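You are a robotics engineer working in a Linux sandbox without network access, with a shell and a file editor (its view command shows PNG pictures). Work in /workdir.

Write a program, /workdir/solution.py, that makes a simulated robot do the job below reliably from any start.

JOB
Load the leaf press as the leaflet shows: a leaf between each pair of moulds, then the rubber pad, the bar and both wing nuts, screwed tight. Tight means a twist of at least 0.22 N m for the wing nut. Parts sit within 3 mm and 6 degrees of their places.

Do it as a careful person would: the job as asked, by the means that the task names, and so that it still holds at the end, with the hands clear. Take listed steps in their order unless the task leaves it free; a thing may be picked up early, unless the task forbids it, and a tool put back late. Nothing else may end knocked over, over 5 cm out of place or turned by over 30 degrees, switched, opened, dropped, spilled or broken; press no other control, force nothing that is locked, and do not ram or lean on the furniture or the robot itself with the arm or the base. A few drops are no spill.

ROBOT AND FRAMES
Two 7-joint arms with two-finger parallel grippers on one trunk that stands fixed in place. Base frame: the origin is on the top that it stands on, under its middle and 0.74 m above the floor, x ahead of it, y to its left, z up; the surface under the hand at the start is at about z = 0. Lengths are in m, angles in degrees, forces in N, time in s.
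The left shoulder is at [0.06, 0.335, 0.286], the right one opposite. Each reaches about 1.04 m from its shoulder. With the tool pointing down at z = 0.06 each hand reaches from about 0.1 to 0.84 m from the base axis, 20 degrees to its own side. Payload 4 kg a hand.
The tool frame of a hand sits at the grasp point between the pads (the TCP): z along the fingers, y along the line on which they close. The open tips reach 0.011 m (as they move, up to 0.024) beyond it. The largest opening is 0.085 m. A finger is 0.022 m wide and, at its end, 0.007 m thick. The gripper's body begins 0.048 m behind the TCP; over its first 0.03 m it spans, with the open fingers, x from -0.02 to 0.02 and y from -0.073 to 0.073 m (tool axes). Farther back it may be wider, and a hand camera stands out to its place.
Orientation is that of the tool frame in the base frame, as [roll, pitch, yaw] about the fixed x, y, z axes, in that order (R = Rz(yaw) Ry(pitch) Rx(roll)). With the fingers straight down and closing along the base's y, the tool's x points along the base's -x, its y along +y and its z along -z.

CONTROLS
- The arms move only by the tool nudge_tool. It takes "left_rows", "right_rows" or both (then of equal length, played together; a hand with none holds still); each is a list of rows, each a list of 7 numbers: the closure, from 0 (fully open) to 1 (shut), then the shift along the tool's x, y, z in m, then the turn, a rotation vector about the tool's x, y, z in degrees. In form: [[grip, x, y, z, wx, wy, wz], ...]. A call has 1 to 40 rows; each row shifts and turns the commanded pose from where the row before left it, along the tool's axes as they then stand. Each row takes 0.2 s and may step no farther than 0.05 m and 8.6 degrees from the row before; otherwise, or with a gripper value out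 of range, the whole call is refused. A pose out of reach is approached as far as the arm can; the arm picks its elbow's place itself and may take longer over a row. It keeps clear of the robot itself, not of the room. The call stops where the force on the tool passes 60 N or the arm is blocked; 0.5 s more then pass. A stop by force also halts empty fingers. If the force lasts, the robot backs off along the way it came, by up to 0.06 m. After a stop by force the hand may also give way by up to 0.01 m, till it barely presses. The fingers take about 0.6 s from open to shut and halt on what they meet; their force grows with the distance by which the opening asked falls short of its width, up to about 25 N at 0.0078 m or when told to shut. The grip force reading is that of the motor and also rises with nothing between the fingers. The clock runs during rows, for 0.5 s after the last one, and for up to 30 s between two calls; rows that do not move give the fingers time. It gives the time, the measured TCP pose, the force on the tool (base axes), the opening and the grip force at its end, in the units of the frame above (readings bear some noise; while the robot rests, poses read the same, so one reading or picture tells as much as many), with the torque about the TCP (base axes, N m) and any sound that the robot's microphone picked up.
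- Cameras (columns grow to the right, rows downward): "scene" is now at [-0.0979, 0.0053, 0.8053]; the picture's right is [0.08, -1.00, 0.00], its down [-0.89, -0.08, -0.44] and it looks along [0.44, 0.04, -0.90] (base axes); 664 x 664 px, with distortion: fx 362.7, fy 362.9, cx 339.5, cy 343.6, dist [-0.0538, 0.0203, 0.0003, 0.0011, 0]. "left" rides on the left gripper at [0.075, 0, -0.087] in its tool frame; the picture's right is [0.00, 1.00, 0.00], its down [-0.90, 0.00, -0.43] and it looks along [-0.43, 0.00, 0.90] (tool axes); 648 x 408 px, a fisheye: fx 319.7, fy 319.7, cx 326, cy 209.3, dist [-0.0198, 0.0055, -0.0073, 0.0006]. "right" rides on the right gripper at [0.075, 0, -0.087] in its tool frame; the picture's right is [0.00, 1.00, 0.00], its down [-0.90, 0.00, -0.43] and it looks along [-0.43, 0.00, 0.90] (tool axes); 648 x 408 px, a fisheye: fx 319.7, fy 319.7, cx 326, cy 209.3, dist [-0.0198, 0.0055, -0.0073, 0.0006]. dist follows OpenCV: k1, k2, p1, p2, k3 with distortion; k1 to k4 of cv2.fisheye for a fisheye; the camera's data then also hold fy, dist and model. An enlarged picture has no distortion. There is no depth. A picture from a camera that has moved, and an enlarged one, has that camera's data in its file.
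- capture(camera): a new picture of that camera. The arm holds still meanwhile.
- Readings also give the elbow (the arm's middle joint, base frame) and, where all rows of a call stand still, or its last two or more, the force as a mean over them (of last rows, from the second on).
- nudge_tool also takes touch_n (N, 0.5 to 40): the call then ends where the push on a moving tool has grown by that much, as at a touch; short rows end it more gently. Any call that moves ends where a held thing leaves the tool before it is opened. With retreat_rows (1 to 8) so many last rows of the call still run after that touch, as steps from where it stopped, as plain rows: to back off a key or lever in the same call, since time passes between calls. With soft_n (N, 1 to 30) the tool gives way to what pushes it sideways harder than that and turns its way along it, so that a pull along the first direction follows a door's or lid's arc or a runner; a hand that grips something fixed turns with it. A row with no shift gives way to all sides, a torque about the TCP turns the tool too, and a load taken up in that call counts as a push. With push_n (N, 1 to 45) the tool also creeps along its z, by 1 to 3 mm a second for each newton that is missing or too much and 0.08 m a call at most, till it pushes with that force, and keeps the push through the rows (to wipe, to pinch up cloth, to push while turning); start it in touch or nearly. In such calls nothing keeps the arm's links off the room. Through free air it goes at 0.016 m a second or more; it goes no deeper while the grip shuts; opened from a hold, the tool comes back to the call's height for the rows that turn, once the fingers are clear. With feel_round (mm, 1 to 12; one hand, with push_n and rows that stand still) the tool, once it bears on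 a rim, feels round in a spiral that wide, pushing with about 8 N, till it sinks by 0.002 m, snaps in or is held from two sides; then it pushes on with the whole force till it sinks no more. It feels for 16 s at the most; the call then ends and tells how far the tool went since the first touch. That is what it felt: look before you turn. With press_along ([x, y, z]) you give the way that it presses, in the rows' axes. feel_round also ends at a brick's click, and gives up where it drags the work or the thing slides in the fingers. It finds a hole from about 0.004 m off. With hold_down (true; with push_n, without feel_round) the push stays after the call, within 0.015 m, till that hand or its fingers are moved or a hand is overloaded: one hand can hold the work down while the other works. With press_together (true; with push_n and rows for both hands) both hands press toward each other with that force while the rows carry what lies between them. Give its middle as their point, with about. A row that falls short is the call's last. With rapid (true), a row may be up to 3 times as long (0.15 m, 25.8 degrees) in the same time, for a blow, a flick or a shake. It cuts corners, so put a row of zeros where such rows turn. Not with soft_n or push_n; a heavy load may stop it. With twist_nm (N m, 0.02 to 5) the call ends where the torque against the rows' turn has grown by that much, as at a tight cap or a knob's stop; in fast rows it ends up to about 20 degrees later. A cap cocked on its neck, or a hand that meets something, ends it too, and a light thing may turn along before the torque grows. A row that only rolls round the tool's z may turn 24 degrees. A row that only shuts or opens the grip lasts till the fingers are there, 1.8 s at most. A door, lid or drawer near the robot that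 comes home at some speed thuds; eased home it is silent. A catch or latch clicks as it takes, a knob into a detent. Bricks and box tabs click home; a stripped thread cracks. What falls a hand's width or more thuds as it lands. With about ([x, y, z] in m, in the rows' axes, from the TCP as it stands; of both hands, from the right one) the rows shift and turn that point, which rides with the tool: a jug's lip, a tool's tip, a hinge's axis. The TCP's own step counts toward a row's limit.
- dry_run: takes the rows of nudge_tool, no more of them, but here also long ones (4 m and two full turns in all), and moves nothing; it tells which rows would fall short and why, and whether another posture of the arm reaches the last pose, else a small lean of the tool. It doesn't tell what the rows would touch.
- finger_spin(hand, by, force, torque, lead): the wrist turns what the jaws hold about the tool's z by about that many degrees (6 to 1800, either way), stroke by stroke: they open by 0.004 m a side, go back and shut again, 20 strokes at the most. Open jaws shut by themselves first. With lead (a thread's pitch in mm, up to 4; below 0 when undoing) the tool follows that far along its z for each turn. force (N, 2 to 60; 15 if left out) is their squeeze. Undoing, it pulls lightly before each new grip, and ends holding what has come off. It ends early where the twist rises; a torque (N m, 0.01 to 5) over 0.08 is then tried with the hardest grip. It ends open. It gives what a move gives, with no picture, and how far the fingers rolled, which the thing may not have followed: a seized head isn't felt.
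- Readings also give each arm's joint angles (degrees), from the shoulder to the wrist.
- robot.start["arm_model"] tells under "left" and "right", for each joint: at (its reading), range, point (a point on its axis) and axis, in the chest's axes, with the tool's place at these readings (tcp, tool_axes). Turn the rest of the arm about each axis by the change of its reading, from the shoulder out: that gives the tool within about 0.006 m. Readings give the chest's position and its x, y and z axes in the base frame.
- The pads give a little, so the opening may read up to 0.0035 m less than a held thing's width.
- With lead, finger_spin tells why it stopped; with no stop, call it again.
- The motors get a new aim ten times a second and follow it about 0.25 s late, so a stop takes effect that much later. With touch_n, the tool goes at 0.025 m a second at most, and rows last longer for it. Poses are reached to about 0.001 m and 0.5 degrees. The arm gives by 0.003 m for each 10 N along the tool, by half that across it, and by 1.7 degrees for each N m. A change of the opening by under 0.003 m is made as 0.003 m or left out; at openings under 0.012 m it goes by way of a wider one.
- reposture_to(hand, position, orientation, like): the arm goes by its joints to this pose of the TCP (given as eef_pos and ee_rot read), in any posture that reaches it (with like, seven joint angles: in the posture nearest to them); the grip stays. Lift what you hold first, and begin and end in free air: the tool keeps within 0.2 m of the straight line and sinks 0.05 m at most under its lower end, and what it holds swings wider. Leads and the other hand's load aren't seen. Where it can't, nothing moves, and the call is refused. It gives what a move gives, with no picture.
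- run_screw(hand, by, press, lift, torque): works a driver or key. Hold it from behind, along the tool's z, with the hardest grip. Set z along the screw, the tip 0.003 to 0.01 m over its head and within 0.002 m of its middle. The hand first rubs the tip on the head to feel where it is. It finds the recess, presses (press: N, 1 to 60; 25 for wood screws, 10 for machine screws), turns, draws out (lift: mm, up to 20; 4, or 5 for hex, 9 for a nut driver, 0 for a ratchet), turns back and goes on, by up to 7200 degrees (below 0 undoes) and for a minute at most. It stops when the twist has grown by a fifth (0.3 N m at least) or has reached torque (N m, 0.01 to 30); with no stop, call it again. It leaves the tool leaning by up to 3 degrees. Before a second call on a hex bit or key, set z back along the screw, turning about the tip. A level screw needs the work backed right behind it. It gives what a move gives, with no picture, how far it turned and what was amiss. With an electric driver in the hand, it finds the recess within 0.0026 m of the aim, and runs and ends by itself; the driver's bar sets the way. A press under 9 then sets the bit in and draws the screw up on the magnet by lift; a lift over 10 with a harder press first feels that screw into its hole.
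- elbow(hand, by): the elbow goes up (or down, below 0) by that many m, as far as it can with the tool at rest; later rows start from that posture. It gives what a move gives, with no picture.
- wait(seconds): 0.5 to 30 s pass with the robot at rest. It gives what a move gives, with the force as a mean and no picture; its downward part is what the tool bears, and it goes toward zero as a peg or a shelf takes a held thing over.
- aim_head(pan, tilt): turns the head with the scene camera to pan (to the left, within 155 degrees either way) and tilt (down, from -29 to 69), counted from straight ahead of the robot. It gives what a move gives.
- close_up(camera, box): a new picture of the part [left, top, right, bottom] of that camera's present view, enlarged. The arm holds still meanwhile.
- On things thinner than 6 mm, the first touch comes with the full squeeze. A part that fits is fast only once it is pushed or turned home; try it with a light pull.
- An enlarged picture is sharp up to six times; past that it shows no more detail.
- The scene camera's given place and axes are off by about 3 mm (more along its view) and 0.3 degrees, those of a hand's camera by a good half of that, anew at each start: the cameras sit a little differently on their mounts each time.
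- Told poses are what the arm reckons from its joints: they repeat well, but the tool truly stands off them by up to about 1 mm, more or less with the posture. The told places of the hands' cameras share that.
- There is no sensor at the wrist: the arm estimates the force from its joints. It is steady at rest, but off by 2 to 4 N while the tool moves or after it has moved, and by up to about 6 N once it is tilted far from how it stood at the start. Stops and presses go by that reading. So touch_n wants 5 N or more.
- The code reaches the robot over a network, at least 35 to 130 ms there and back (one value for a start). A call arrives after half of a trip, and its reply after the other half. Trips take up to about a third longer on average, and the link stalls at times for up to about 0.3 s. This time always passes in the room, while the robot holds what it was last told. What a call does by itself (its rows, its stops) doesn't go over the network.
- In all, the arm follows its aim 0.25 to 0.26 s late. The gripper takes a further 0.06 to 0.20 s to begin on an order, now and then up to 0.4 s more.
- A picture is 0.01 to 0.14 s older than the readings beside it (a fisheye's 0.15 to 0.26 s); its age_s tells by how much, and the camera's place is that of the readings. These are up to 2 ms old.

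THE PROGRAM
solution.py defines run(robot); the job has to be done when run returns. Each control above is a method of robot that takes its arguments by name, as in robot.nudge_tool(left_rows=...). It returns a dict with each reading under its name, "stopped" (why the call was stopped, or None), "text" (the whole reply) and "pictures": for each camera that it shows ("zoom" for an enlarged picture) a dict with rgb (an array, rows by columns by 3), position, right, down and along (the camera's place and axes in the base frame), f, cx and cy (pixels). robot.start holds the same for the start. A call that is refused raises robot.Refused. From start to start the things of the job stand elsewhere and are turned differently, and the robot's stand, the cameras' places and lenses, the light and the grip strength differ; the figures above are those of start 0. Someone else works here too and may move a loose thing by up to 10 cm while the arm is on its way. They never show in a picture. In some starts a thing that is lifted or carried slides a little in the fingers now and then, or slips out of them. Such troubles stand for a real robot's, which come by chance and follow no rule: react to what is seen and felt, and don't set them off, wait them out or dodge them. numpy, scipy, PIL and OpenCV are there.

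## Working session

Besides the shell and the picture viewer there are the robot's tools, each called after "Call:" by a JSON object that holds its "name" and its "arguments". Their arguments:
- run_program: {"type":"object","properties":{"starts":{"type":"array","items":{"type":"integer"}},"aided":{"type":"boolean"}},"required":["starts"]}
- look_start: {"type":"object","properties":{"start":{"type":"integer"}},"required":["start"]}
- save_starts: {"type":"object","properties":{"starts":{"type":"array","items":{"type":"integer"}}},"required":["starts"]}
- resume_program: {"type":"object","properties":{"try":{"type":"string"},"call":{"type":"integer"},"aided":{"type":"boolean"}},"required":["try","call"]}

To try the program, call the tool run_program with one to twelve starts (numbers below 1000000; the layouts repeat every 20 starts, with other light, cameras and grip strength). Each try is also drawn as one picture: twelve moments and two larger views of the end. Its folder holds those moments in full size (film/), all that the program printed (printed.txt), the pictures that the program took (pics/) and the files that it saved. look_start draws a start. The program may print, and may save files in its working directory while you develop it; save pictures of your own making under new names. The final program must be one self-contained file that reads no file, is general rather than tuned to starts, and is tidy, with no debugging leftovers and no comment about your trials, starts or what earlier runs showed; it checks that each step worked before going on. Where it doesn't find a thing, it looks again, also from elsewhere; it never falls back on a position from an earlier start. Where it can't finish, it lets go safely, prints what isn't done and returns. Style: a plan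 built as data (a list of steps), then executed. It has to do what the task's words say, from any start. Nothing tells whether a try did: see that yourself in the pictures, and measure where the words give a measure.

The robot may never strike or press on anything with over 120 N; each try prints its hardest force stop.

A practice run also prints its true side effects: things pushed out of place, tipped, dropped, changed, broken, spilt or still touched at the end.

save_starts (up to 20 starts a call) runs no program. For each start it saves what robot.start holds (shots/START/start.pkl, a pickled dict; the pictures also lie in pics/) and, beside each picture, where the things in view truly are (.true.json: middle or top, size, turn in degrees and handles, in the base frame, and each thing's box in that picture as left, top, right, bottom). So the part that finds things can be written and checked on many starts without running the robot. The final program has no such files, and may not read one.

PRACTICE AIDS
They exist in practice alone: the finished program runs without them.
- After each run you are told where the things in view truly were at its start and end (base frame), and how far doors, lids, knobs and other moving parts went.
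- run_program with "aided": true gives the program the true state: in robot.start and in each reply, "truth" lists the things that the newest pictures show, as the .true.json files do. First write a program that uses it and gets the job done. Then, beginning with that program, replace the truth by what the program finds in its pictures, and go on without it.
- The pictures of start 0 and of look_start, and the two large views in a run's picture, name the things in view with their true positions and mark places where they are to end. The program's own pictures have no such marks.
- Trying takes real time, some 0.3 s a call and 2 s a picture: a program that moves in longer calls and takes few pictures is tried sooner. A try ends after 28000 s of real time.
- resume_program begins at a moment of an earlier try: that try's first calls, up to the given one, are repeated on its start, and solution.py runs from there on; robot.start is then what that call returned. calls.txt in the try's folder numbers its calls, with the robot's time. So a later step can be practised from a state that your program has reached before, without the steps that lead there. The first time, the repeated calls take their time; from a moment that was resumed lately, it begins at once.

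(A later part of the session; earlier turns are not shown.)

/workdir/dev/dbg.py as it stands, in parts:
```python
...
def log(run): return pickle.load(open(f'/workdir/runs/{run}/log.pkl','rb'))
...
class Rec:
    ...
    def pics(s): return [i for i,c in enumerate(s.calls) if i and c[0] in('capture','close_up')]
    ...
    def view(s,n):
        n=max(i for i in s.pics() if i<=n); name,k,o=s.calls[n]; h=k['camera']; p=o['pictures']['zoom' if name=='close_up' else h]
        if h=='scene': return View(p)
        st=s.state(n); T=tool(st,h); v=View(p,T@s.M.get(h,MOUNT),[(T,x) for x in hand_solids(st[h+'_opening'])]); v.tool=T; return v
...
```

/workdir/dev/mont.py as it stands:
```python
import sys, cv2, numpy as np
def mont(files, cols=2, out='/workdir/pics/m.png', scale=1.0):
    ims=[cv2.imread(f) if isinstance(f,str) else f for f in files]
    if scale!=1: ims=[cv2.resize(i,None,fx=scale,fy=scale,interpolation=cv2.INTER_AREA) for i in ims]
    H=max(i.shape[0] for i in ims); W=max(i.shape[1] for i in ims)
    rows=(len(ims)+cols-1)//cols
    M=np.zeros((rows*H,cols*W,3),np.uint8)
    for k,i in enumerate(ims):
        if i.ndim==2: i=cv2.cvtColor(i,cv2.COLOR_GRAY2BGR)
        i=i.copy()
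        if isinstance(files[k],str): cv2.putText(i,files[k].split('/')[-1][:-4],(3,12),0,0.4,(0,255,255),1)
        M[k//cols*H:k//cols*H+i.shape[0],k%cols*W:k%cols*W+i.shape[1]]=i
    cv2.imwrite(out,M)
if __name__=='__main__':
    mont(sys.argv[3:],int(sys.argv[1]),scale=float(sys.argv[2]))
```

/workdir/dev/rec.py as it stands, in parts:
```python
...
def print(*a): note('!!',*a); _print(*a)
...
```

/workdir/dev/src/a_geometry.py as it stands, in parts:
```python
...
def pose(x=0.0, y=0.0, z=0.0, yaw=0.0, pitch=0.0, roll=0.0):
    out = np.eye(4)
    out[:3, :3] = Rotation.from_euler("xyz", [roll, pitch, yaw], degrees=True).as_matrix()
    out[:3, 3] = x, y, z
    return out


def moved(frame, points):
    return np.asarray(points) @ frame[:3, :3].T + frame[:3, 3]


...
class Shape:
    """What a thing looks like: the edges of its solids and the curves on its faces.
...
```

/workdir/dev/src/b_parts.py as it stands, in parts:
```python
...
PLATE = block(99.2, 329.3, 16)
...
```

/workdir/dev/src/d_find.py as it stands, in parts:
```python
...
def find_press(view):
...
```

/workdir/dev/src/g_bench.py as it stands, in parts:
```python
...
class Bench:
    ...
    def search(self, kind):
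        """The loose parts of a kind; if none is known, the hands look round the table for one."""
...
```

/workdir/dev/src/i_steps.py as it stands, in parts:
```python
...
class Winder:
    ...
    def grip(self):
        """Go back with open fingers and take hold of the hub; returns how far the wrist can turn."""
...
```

```bash
cd /workdir && cat > /tmp/a.py <<'P'
exec(open('/workdir/dev/dbg.py').read())
import re
res={k:[] for k in ('none','face','solid')}
OLD=PRESS_FACE; NEW=Shape([PLATE],spacing=3)
for d in sorted(glob.glob('runs/04[12]_*')+glob.glob('runs/036_*')):
    run=d.split('/')[-1]; R=Rec(run); P=R.pics(); i=[k for k,p in enumerate(P) if R.calls[p][1]['camera']=='scene'][0]
    L=open(d+'/log.txt').read(); m=re.search(r'press \[(\S+) (\S+)',L); true=np.array([float(m[1]),float(m[2])])
    C=[moved(pose(yaw=float(m[1])),[float(m[2]),float(m[3]),0])[:2] for m in re.finditer(r'(?:put on upper mould \d|put on the rubber pad)\n.*grip.*\| (\S+) t.*\n.*sighted \[(\S+) (\S+)',L)]
    if not C: continue
    c=np.median(C,0); res['none'].append(c)
    for k,S in (('face',OLD),('solid',NEW)):
        PRESS_FACE=S; pr=find_press(R.view(P[i])); res[k].append(c-(true-pr[:2,3]*1000))
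for k,v in res.items(): v=np.array(v); print(k,v.mean(0),v.std(0),np.abs(v).max(0))
P
python3 /tmp/a.py
```

```text
none [-0.63 -0.28] [3.04 3.27] [8.07 9.26]
face [-2.68  0.83] [2.37 1.34] [6.47 4.02]
solid [0.4  0.76] [1.28 1.33] [2.9  3.89]
```

```bash
cd /workdir; wc -l dev/src/*; cat dev/src/b_parts.py
```

```text
  163 dev/src/a_geometry.py
  193 dev/src/b_parts.py
  201 dev/src/c_vision.py
  190 dev/src/d_find.py
  209 dev/src/e_arm.py
  167 dev/src/f_planner.py
  236 dev/src/g_bench.py
  296 dev/src/h_handling.py
  345 dev/src/i_steps.py
   65 dev/src/j_plan.py
 2065 total
# ---------------------------------------------------------------- the things on the bench
# A part's origin is the middle of its underside, with x along its length.
# The press's x points away from the robot and its y along the row of seats.

SEAT_Y = (99 * MM, -99 * MM, 33 * MM, -33 * MM)
STUD_Y = (148 * MM, -148 * MM)
PLATE_TOP, POCKET_DEPTH, PAD_SEAT, BAR_SEAT, NUT_SEAT = np.array([16, 1.5, 42, 51, 66.5]) * MM
THREAD_START, STUD_TOP, THREAD_PITCH = np.array([74.3, 86, 1.25]) * MM


def block(length, width, high, low=0.0, x=0.0, y=0.0):
    return Prism(rectangle(length, width, x, y), low, high)


def post(radius, high, low=0.0, x=0.0, y=0.0, corners=24):
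    return Prism(circle(radius, x, y, corners), low, high)


def holes(radius, spread, height, weight):
    return [(circle(radius, end * spread), height, weight) for end in (1, -1)]


@dataclass(eq=False)
class Kind:
    """A sort of part. `face` serves to find it and `shape` to measure it from close by.

    `tint` bounds its brightness, red over green and green over blue, each as the
    logarithm of the ratio to the table's. `engraving` tells which way up a mould lies.
    """
    name: str
    count: int
    size: tuple
    face: Shape
    shape: Shape
    tint: tuple
    solids: list = None
    rest: float = 0.0
    engraving: Shape = None

    def __post_init__(self):
        self.solids = self.solids or [block(*self.size)]
        self.length, self.width, self.height = np.array(self.size) * MM
        self.body = Shape(self.solids[:1]) if self.engraving else self.shape

    def resting(self, roll=0.0, rock=0.0, pitch=0.0):
        """Its frame when it lies over the origin, rolled about its length and rocked about its axis."""
        attitude = pose(roll=roll, pitch=pitch) @ pose(yaw=rock)
        corners = moved(attitude, np.vstack([solid.starts for solid in self.solids]))
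        return pose(*-moved(attitude, [0, 0, self.height / 2])[:2], -corners[:, 2].min()) @ attitude


def strip(name, length, height, tint):
    body = [block(length, 40, height)]
    return Kind(name, 1, (length, 40, height), Shape(body, holes(5, 148, height, 1), spacing=3),
                Shape(body, holes(5, 148, height, 6), floor=height - 1), tint)


def wing(side):
    outline = np.array([[7.1, 2.4], [18.5, 9.1], [19.1, 10.5], [20.6, 19.5], [20.1, 21.5],
                        [17.8, 23], [13.2, 23], [11.7, 21.8], [7.1, 10.8]])
    return Prism(outline, -1.75, 1.75, pose(yaw=90 - 90 * side, roll=90))


LOWER_MARKS = [(rectangle(52.5, 30.6), 14, 0.5), (lens(49.7, 27), 12.5, 2)]
LOWER_PINS = [post(2.5, 22, 14, x=end * 33.5) for end in (1, -1)]
LOWER = Kind("lower mould", 4, (80, 44, 14),
             Shape(marks=[(rectangle(80, 44), 14, 1), (lens(49.7, 27), 13, 2)], spacing=2),
             Shape([block(80, 43.9, 14)], LOWER_MARKS, spacing=1, floor=12),
             ((-1.3, 0.4), (-0.15, 0.12), (-0.25, 0.12)), [block(80, 44, 14), *LOWER_PINS],
             engraving=Shape(marks=LOWER_MARKS))
UPPER = Kind("upper mould", 4, (80, 44, 12),
             Shape(marks=[(rectangle(80, 44), 12, 1), *holes(3.3, 33.5, 12, 1)], spacing=2),
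             Shape([block(80, 43.6, 12)], holes(3.3, 33.5, 12, 4), spacing=1, floor=11),
             ((-1.4, 0.6), (-0.1, 0.6), (0.25, 2.0)),
             engraving=Shape(marks=[(rectangle(52, 30), 0, 1), (lens(49.7, 27), 0, 1)]))
LEAF = Kind("leaf", 4, (50, 27, 1), Shape(marks=[(lens(50, 27), 1, 1)], spacing=2),
            Shape([Prism(lens(50, 27), 0, 1)], spacing=1),
            ((-2.2, -0.2), (-1.2, -0.2), (0.3, 2.0)), [Prism(lens(50, 27, 6), 0, 1)], rest=18 * MM)
PAD = strip("rubber pad", 326, 9, ((-1.6, 0.0), (0.55, 2.0), (-0.3, 0.6)))
BAR = strip("bar", 330, 16, ((-2.2, -0.35), (-0.9, -0.12), (-0.25, 0.3)))
HOLE = Shape(marks=[(circle(5), 0.01, 1)], spacing=0.7)
RACK = Kind("rack", 1, (220, 60, 6), Shape(marks=[(rectangle(220, 60), 6, 1)], spacing=3), None,
            ((-1.4, 0.1), (0.1, 0.6), (0.15, 1.0)),
            [block(220, 60, 6)] + [block(12, 36, 18, x=x) for x in (-84, -28, 28, 84)])
NUT_SOLIDS = [post(9.6, 11.2, corners=32), wing(1), wing(-1)]
NUT = Kind("wing nut", 2, (41, 19, 23), None,
           Shape(NUT_SOLIDS, [(circle(4.3), 11.2, 2)], spacing=1), None, NUT_SOLIDS)
NUT_RESTS = [NUT.resting(*rest) for rest in ((0, 0), (90, 0), (90, 20), (90, -20), (122, 0))]

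RIBS = [rib for y in np.array(SEAT_Y) / MM for side in (1, -1)
        for rib in (block(59.6, 2.1, 19.8, 16, y=y + side * 24.2),
                    block(3.5, 31.2, 19.8, 16, x=side * 42.9, y=y))]
STUDS = [post(4, 84.5, 16, y=y / MM) for y in STUD_Y]
STUD = Shape([post(4, -2, -40)], spacing=0.7, floor=-35)
PLATE = block(99.2, 329.3, 16)
PRESS_SOLIDS = [PLATE, block(22, 372, 10), *RIBS, *STUDS]
PRESS_FACE = Shape(marks=[(rectangle(100, 330), 16, 1)], spacing=3)
PRESS_SHAPE = Shape([PLATE, *RIBS, *STUDS], floor=15)

LEAFLET_LEAN = pose(pitch=-60)
LEAFLET_PRINT = [rectangle(18, 170, 283, 114)] + [
    rectangle(32, 112, x, y) for x in (44, 128, 218) for y in (-135, 0, 135)]
LEAFLET_SOLID = Prism(np.array([[0, 0], [155, 0], [155, 257], [148, 257]]), -210, 210, pose(roll=90))
TABLE_TOP = block(3000, 3000, 0, -100)
ROOM_SOLIDS = [block(100, 3000, 2000, x=450), block(3000, 100, 2000, y=670), block(3000, 800, 11, y=-1000),
               block(140, 200, 80, x=325, y=470)]
ROBOT_SOLIDS = [post(55, 900, corners=12)] + [post(52, 340, x=60, y=y, corners=12) for y in (330, -330)]


@dataclass(eq=False)
class Part:
    """`astray`: it lies tumbled or on top of something. `unchecked`: its leaf needs a look."""
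    kind: Kind
    frame: np.ndarray
    astray: bool = False
    unchecked: bool = False

    @property
    def shape(self):
        return self.kind.body if self.astray else self.kind.shape

    @property
    def solids(self):
        return [(self.frame, solid) for solid in self.kind.solids]

    @property
    def middle(self):
        return moved(self.frame, [0, 0, self.kind.height / 2])

    @property
    def floor(self):
        """The height of what it lies on."""
        return min(moved(self.frame, solid.starts)[:, 2].min() for solid in self.kind.solids)

    @property
    def fallen(self):
        return tilt_of(self.frame) > 45

    @property
    def rocked(self):
        return self.fallen and abs(self.frame[2, 0]) > 0.15


# ---------------------------------------------------------------- the hand

MOUNT = pose(0.075, 0, -0.087, pitch=-25.47) @ pose(yaw=90)
DOWN = pose(pitch=180)
WIDEST, FINGER_END = 0.0853, 0.007


def finger_pads():
    """The open finger pads in the tool's axes; they calibrate the hand's camera."""
    angle = np.radians(np.linspace(0, 90, 6))
    arc = np.c_[6.1 + 4.87 * np.cos(angle), 5.3 + 4.87 * np.sin(angle)]
    outline = np.vstack([[[-10.97, -27], [10.97, -27]], arc, arc[::-1] * [-1, 1]])
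    layers = [(42.6, 44.16), (44.16, 49.23), (-44.16, -42.6), (-49.23, -44.16)]
    frame = pose(x=-0.2 * MM, z=0.3 * MM, roll=90)
    return Shape([Prism(outline, *layer, frame) for layer in layers], spacing=1, floor=-23)


PADS = finger_pads()


def tip_reach(opening):
    """How far the finger tips reach beyond the TCP; they swing on links as they shut."""
    return np.sqrt(0.0575 ** 2 - (0.037 - (WIDEST - opening) / 2) ** 2) - 0.0328


def hand_solids(opening):
    """What of the hand stands in its own camera's way."""
    inner, tip = opening / 2 / MM - 0.7, tip_reach(opening) / MM + 1
    solids = [block(44, 150, -47, -80)]
    for side in (1, -1):
        solids += [block(24, 15, tip, tip - 40, y=side * (inner + 7.5)),
                   block(34, 40, tip - 36, -60, y=side * (inner + 17))]
    return solids


@lru_cache(maxsize=64)
def hand_balls(opening):
    """The hand as balls (x, y, z, radius) in the tool's axes."""
    inner, tip = opening / 2 / MM, tip_reach(opening) / MM
    corners = np.array([(inner, tip, 9), (inner + 7, tip, 9), (inner + 13, tip - 6, 8),
                        (inner + 13, tip - 27, 8), (inner + 14, tip - 36, 13.5),
                        (inner + 31, tip - 45, 13.5), (62 + inner / 6, -76, 13.5)])
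    profile = [(inner, tip - 4, 11), (inner + 7, tip - 4, 11), (inner + 7, tip - 12, 11)]
    for a, b in zip(corners, corners[1:]):
        profile += list(np.linspace(a, b, int(abs(b[0] - a[0]) / 4 + abs(b[1] - a[1]) / 12) + 2))
    balls = [(x * half, side * y, z, 0) for y, z, half in profile
             for side in (1, -1) for x in np.linspace(-1, 1, 5)]
    balls += [(0, y, -67, 20) for y in (-20, 0, 20)] + [(0, 0, z, 46) for z in range(-110, -320, -40)]
    balls += [(78, 0, -100, 24), (55, 0, -108, 20)] + [(56, y, -165, 28) for y in (-28, 0, 28)]
    return np.array(balls) * MM
```

```bash
cd /workdir; cat dev/src/d_find.py; cat dev/dbg.py
```

```text
# ---------------------------------------------------------------- finding things

def tint_of(view, points, table):
    red, green, blue = np.log((view.colour(points) + 4) / (table + 4))
    return green, red - green, green - blue


def has_tint(kind, frame, view, table):
    spots = rectangle(kind.length * 0.55, kind.width * (0.3 if kind is LEAF else 0.75))
    spots = np.vstack([spots, spots * [0.4, 1]])
    tint = tint_of(view, moved(frame, np.c_[spots, np.full(8, kind.height)]), table)
    return all(low <= value <= high for value, (low, high) in zip(tint, kind.tint))


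def table_colour(chart):
    colours = chart.rgb[chart.seen]
    order = np.argsort(colours.sum(1))
    return np.median(colours[order[len(order) // 2:len(order) * 9 // 10]], 0)


def find_parts(kind, view, zone, half, rest=None, least=0.45):
    """The parts of a kind that a view shows lying in a zone, as (score, frame)."""
    rest = kind.rest if rest is None else rest
    step = 2 * MM if kind.length < 0.1 else 3 * MM
    chart = Chart(view, raised(zone, rest + kind.height), half, step)
    if not chart.seen.any():
        return []
    table = table_colour(chart)
    yaws = np.arange(0, 180, min(10.0, np.degrees(4 * step / kind.length)))
    attitudes = [pose(z=-kind.height, yaw=yaw) for yaw in yaws]
    hits = [(score, frame) for score, frame in chart.match(kind.face, attitudes, 3 * kind.count + 9, kind.width / 2)
            if score > least and has_tint(kind, frame, view, table)]
    return [(score, fit(kind.face, frame, [view], FLAT, reach=1.5 * step)[0])
            for score, frame in distinct(kind, hits)]


def distinct(kind, hits):
    """The best of these (score, frame) that do not overlap."""
    kept = []
    for score, frame in sorted(hits, key=lambda hit: -hit[0]):
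        if all(gap_between(frame, other) > kind.width * 0.9 for _, other in kept):
            kept.append((score, frame))
    return kept[:kind.count]


def by_holes(kind, frame, view):
    """A strip's frame, slid along its length to where a view shows one of its holes; or None."""
    hits = []
    for x in STUD_Y:
        hole = frame @ pose(x=x, z=kind.height)
        score, found = Chart(view, hole, (0.055, 0.012), 0.4 * MM).match(HOLE, [np.eye(4)])[0]
        hits.append((score, (inverse(hole) @ found)[0, 3]))
    score, offset = max(hits)
    note("  hole %.1f %.2f" % (offset / MM, score))
    return frame @ pose(x=offset) if score > 0.3 else None


def find_press(view):
    chart = Chart(view, pose(0.35, 0, PLATE_TOP), (0.3, 0.45), 3 * MM)
    attitudes = [pose(z=-PLATE_TOP, yaw=yaw) for yaw in np.arange(-30, 30, 1.5)]
    inside = np.c_[np.vstack([rectangle(0.07, 0.26), rectangle(0.02, 0.2)]), np.full(8, PLATE_TOP)]
    for score, frame in chart.match(PRESS_FACE, attitudes, 5):
        if score > 0.5 and tint_of(view, moved(frame, inside), table_colour(chart))[0] < -0.35:
            return fit(PRESS_FACE, frame, [view], FLAT, reach=4 * MM)[0]
    return None


def measure_press(rough, views):
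    """The press's frame by two views from close by, or None."""
    first, second = (Chart(view, raised(rough, PLATE_TOP), (0.08, 0.2), MM) for view in views)
    attitudes = [pose(z=-PLATE_TOP, yaw=yaw) for yaw in np.arange(-3, 3.1, 0.5)]
    starts = [frame for _, frame in first.match(PRESS_SHAPE, attitudes, 4, 3 * MM, [second])]
    frame, _ = best_fit(PRESS_SHAPE, starts, views, FLAT)
    frame, support = best_fit(PRESS_SHAPE, around(frame, 1.5 * MM), views, FLAT)
    note("  press", fmt(frame), "%.2f" % support, fmt(rough))
    return frame if support > 0.5 else None


def find_leaflet(view, press):
    """The frame of the middle of the leaflet's foot, found by its print, or None."""
    step = 3
    chart = Chart(view, press @ pose(x=0.21) @ LEAFLET_LEAN @ pose(x=0.15), (0.27, 0.5), step * MM)
    tone = np.log(chart.rgb.mean(2) + 10)
    ink = np.clip(cv2.dilate(cv2.GaussianBlur(tone, (0, 0), 1.5), np.ones((15, 15))) - tone, 0, 0.7)
    pattern = np.zeros((300 // step, 420 // step), np.float32)
    for patch in LEAFLET_PRINT:
        cv2.fillPoly(pattern, [np.round((patch[:, ::-1] + [210, 0]) / step).astype(np.int32)], 1.0)
    scores = cv2.matchTemplate(ink, cv2.GaussianBlur(pattern, (0, 0), 2), cv2.TM_CCOEFF_NORMED)
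    row, column = np.unravel_index(scores.argmax(), scores.shape)
    if scores.max() < 0.4:
        return None
    sight = chart.points[row, column + 210 // step] - view.eye
    return pose(*(view.eye - sight * view.eye[2] / sight[2]), yaw=yaw_of(press))


def specks(view, zone, half, known, count=4):
    """Small, lone things on the table that no known solid accounts for, as (score, place).

    Their edges run every way, which tells them from the table's rim and from long shadows.
    """
    chart = Chart(view, raised(zone, 0.01), half, 1.5 * MM)
    points = chart.points[::2, ::2]
    on_table = view.eye + (points.reshape(-1, 3) - view.eye) * view.eye[2] / (view.eye[2] - 0.01)
    covered = np.zeros(len(on_table), bool)
    for frame, solid in known:
        covered |= solid.hides(moved(inverse(frame), on_table), moved(inverse(frame), view.eye))
    clear = cv2.dilate(covered.reshape(points.shape[:2]).astype(np.uint8), np.ones((7, 7))) == 0
    edges = chart.edges * np.linalg.norm(chart.edges, axis=2, keepdims=True)
    energy = cv2.blur(np.linalg.norm(edges, axis=2), (2, 2))[::2, ::2] * clear
    edges = cv2.blur(edges, (2, 2))[::2, ::2] * clear[..., None]
    radius = np.hypot(*np.mgrid[-14:15, -14:15]) * 3
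    core, ring = (mask / mask.sum() for mask in (radius < 18, (radius > 30) & (radius < 42)))
    score = cv2.filter2D(energy, -1, core - ring) - np.linalg.norm(cv2.filter2D(edges, -1, core), axis=2)
    places = []
    while len(places) < count and score.max() > 0.02:
        cell = np.unravel_index(score.argmax(), score.shape)
        places.append((float(score[cell]), points[cell]))
        cv2.circle(score, (int(cell[1]), int(cell[0])), 10, 0.0, -1)
    return places


def find_nut(view, place, floor=0.0):
    """The frame of a wing nut near a place, however it lies, and the fit's worth."""
    chart = Chart(view, pose(place[0], place[1], floor + 0.011), 0.04, 0.6 * MM)
    fits = []
    for rest in NUT_RESTS:
        frame = chart.match(NUT.shape, [pose(z=-0.011, yaw=yaw) @ rest for yaw in range(0, 360, 8)])[0][1]
        fits.append(best_fit(NUT.shape, [frame, *around(frame, MM)[1::2]], [view], FLAT, 1.5 * MM))
    return max(fits, key=lambda hit: hit[1])


def has_hue(kind, frame, view, table):
    """Whether a mould that lies any way round has its own hue nearly all over."""
    shares = itertools.product(np.linspace(-0.42, 0.42, 7), np.linspace(-0.4, 0.4, 5), (0.3, 0.7))
    inside = moved(frame, np.array(list(shares)) * kind.size * MM)
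    hues = [tint_of(view, point[None], table)[1:] for point in inside[view.visible(inside)]]
    low, high = np.transpose(kind.tint[1:])
    return sum(np.all((low < hue) & (hue < high)) for hue in hues) > max(0.85 * len(hues), 25)


def find_strays(kind, views, spot, known):
    """Moulds or nuts that two views show near a spot, however and on whatever they lie, as (support, frame).

    The frames of known parts are tried too, so that these are not taken for something else.
    """
    def charts(height):
        return [Chart(view, pose(*spot[:2], height), 0.07 + kind.length / 2, kind.length / 40) for view in views]

    rests = NUT_RESTS if kind is NUT else [
        *(kind.resting(roll) for roll in (0, 21, 45, 90)), *(kind.resting(pitch=pitch) for pitch in (20, 90))]
    starts = list(known)
    for rest in rests:
        level, found = Part(kind, rest).middle[2], []
        attitudes = [pose(yaw=yaw, z=-level) @ rest for yaw in range(0, 360, 10)]
        for floor in np.arange(0, 72 if kind is NUT else 46, 4.5) * MM:
            first, second = charts(floor + level)
            found += first.match(kind.body, attitudes, 3, kind.width / 2, [second])
        starts += [frame for _, frame in found[:3] + sorted(found[3:], key=lambda hit: -hit[0])[:5]]
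    hits, tables = [], [table_colour(chart) for chart in charts(0.0)]
    for frame in starts:
        for reach in (kind.length / 16, 1.5 * MM):
            frame, support = fit(kind.body, frame, views, FREE, reach)
        if support > 0.55 and (kind is NUT or any(has_hue(kind, frame, *pair) for pair in zip(views, tables))):
            hits.append((support, right_way_up(kind, frame, views)))
    return [(support, frame) for support, frame in distinct(kind, hits)
            if Part(kind, frame).floor > -4 * MM and gap_between(frame, pose(*spot)) < 0.1]


def as_found(kind, frame, views):
    """The part with this frame, astray unless it lies on the table as it should."""
    part = Part(kind, frame)
    if kind is NUT:
        return Part(kind, frame, astray=part.floor > 4 * MM)
    corners = kind.solids[0].starts
    for roll in (0, 90, -90, 180):
        rest = pose(*part.middle[:2], yaw=yaw_of(frame)) @ kind.resting(roll)
        apart = np.linalg.norm(moved(rest, corners) - moved(frame, corners), axis=1).max()
        if apart < 10 * MM:
            rest, support = best_fit(kind.body, around(rest, 2 * MM), views, FLAT)
            if apart < 4 * MM or support > fit(kind.body, frame, views, FREE)[1] - 0.08:
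                return Part(kind, rest, astray=roll != 0)
    return Part(kind, frame, astray=True)


def right_way_up(kind, frame, views):
    """This frame of a mould or the same upside down, whichever its engraving bears out."""
    def evidence(way):
        support = fit(kind.engraving, way, views, SHIFT, 1.5 * MM)[1]
        return support - 0.5 if support else 0.0
    return max(frame, frame @ pose(z=kind.height, roll=180), key=evidence) if kind.engraving else frame
import sys,pickle,glob,json,time
sys.path.insert(0,'/workdir/dev')
from mont import mont
for _f in sorted(glob.glob('/workdir/dev/src/*.py')): exec(compile(open(_f).read(),_f,'exec'))
np.set_printoptions(precision=2,suppress=True,linewidth=170)
STARTS=[0,1,2,3,5,7,9,10,15,17,18,19]
def data(s): return pickle.load(open(f'/workdir/runs/005_start{s}/data.pkl','rb'))
def start(s): return pickle.load(open(f'/workdir/shots/{s}/start.pkl','rb'))
def loadpic(f):
    f=f.replace('.png','').replace('.json',''); d=json.load(open(f+'.json')); d['rgb']=np.ascontiguousarray(cv2.imread(f+'.png')[...,::-1]); return d
def tool(st,h):
    r=st[h+'_ee_rot']; return pose(*st[h+'_eef_pos'],yaw=r[2],pitch=r[1],roll=r[0])
def draw(view,items,scale=1,gamma=True):
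    im=view.rgb[...,::-1]
    if gamma: im=255*(im/255)**(np.log(0.55)/np.log(np.clip(np.median(im)/255,0.05,0.9)))
    im=cv2.resize(np.ascontiguousarray(im).astype(np.uint8),None,fx=scale,fy=scale,interpolation=cv2.INTER_CUBIC)
    for shape,frame in items:
        p,t,w=shape.outline(frame,view.eye,view.hidden_by)
        if len(p)==0: continue
        for u in (view.project(moved(frame,p))+0.5)*scale-0.5:
            x,y=int(round(u[0])),int(round(u[1]))
            if 0<=x<im.shape[1] and 0<=y<im.shape[0]: im[y,x]=(255,0,255) 
    return im
def note(*a): print(*a)
def save(b): pass
def fmt(F): return '[%.1f %.1f %.1f | %.1f t%.1f]'%(*(F[:3,3]*1000),yaw_of(F),tilt_of(F))
def tune(make, P, free, items, iters=5, width=0.8*MM, verbose=True):
    """items: list of [views, frame, freedom]; refine shape params (dict, mm) jointly"""
    P=dict(P)
    for it in range(iters):
        S=make(**P); D=[]
        for k in free:
            for e in (0.002,-0.002):
                S2=make(**{**P,k:P[k]+e})
                if len(S2.points)==len(S.points): break
            D.append((S2.points-S.points)/e)
        A=np.eye(len(free))*1e-3; b=np.zeros(len(free)); ss=n=0
        for item in items:
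            views,F,fr=item
            F,sup=fit(S,F,views,fr,reach=width*1.5); item[1]=F
            Js,Ks,E,W=[],[],[],[]
            for v in views:
                p,t,w=S.outline(F,v.eye,v.hidden_by)
                from scipy.spatial import cKDTree
                idx=cKDTree(np.c_[S.points,S.tangents*1e-3]).query(np.c_[p,t*1e-3])[1]
                px,ac,off,cl,sh,sc=edge_offsets(v,moved(F,p),t@F[:3,:3].T,width)
                Js.append(np.einsum('knj,nj->nk',[v.project(moved(nudged(F,1e-5*k),p))-px for k in fr],ac)/1e-5)
                Ks.append(np.einsum('knj,nj->nk',[v.project(moved(F,p+0.01*d[idx]))-px for d in D],ac)/0.01)
                E.append(off); W.append(w*sh*cl/(1+(off/max(0.5*width*sc,0.7))**2))
            J,K,E,W=np.vstack(Js),np.vstack(Ks),np.hstack(E),np.sqrt(np.hstack(W))
            J=J*W[:,None];K=K*W[:,None];E=E*W
            Kp=K-J@np.linalg.lstsq(J,K,rcond=None)[0]
            A+=Kp.T@Kp; b+=Kp.T@E; ss+=E@E; n+=W@W
        st=np.linalg.solve(A,b)
        for k,d in zip(free,st): P[k]+=float(np.clip(d,-1,1))
        if verbose and it in (0,iters-1): print('rms px %.3f'%np.sqrt(ss/n),{k:round(P[k],2) for k in free})
    return P
def hand_views(s, tags):
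    D=data(s); M={}
    for l in D['log']:
        if l['tag']=='fingers':
            T=tool(l['st'],l['hand']); F,sup=fit(PADS,T,[View(l['pic'],T@MOUNT)],SHIFT,reach=5*MM,stiffness=0.001)
            F,sup=fit(PADS,F,[View(l['pic'],T@MOUNT)],SHIFT); assert sup>0.8,(s,sup)
            M[l['hand']]=inverse(F)@T@MOUNT
    out=[]
    for l in D['log']:
        if l['tag'] in tags:
            if l['hand']=='scene': out.append((View(l['pic']),None,l))
            else:
                T=tool(l['st'],l['hand']); out.append((View(l['pic'],T@M[l['hand']]),T,l))
    return out,D['truth']
def nearest(truth,name,p):
    return min((t for t in truth if t['name']==name),key=lambda t:np.hypot(*(np.array(t['centre'][:2])-p[:2])))
def log(run): return pickle.load(open(f'/workdir/runs/{run}/log.pkl','rb'))
def lview(l): return View(l['pic'],l['frame'],[] if l['tool'] is None else [(l['tool'],s) for s in hand_solids(l['opening'])])
NAME={LOWER:'lower mould',UPPER:'upper mould',LEAF:'leaf blank',PAD:'rubber pad',BAR:'press bar',NUT:'wing nut'}
def things(s):
    out=[]
    for c in ('scene','left','right'):
        for t in json.load(open(f'/workdir/shots/{s}/pics/000_{c}.true.json'))['things']:
            if not any(t['centre']==o['centre'] for o in out): out.append(t)
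    return out
def true_parts(T):
    P=[]
    for k,n in NAME.items():
        for t in T:
            if t['name']==n:
                F=pose(*t['centre'][:2],k.rest,yaw=t['yaw']+(90 if k.count==4 else 0))
                P.append(Part(k,F@NUT_RESTS[1] if t['tilt']>45 else F))
    L=[p.frame for p in P if p.kind is LEAF]
    if L: P.append(Part(RACK,pose(*np.mean([F[:2,3] for F in L],0),yaw=yaw_of(L[0])+90)))
    return P
class Rec:
    def __init__(s,run):
        s.calls=[]; f=open(f'/workdir/runs/{run}/rec.pkl','rb')
        try:
            while True: s.calls.append(pickle.load(f))
        except EOFError: pass
        s.start=s.calls[0]; s.M={}
        for i,c in enumerate(s.calls[1:],1):
            if c[0]=='close_up' and c[1]['box']==[166,200,486,400] and c[1]['camera'] not in s.M:
                v=View(c[2]['pictures']['zoom'],MOUNT); p,_=fit(PADS,np.eye(4),[v],SHIFT,reach=5*MM,stiffness=0.001); p,_=fit(PADS,p,[v],SHIFT); s.M[c[1]['camera']]=inverse(p)@MOUNT
    def state(s,n):
        st=dict(s.start)
        for c in s.calls[1:n+1]:
            if isinstance(c[2],dict): st.update(c[2])
        return st
    def pics(s): return [i for i,c in enumerate(s.calls) if i and c[0] in('capture','close_up')]
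    def tool(s,n,h): return tool(s.state(n),h)
    def view(s,n):
        n=max(i for i in s.pics() if i<=n); name,k,o=s.calls[n]; h=k['camera']; p=o['pictures']['zoom' if name=='close_up' else h]
        if h=='scene': return View(p)
        st=s.state(n); T=tool(st,h); v=View(p,T@s.M.get(h,MOUNT),[(T,x) for x in hand_solids(st[h+'_opening'])]); v.tool=T; return v
class Fake:
    def __init__(s,start): s.start=start
def mock(run,n):
    R=Rec(run); S=pickle.load(open(f'/workdir/runs/{run}/states.pkl','rb')); st=S[n]
    K={k.name:k for k in (LOWER,UPPER,LEAF,PAD,BAR,RACK,NUT)}
    b=Bench(Fake(R.start)); m,b.press,b.leaflet,loose,placed=st[:5]
    b.loose=[Part(K[n],f) for n,f in loose]; b.placed=[Part(K[n],f) for n,f in placed]
    for a,x in zip(b.arms,m): a.mount=x
    return b
```

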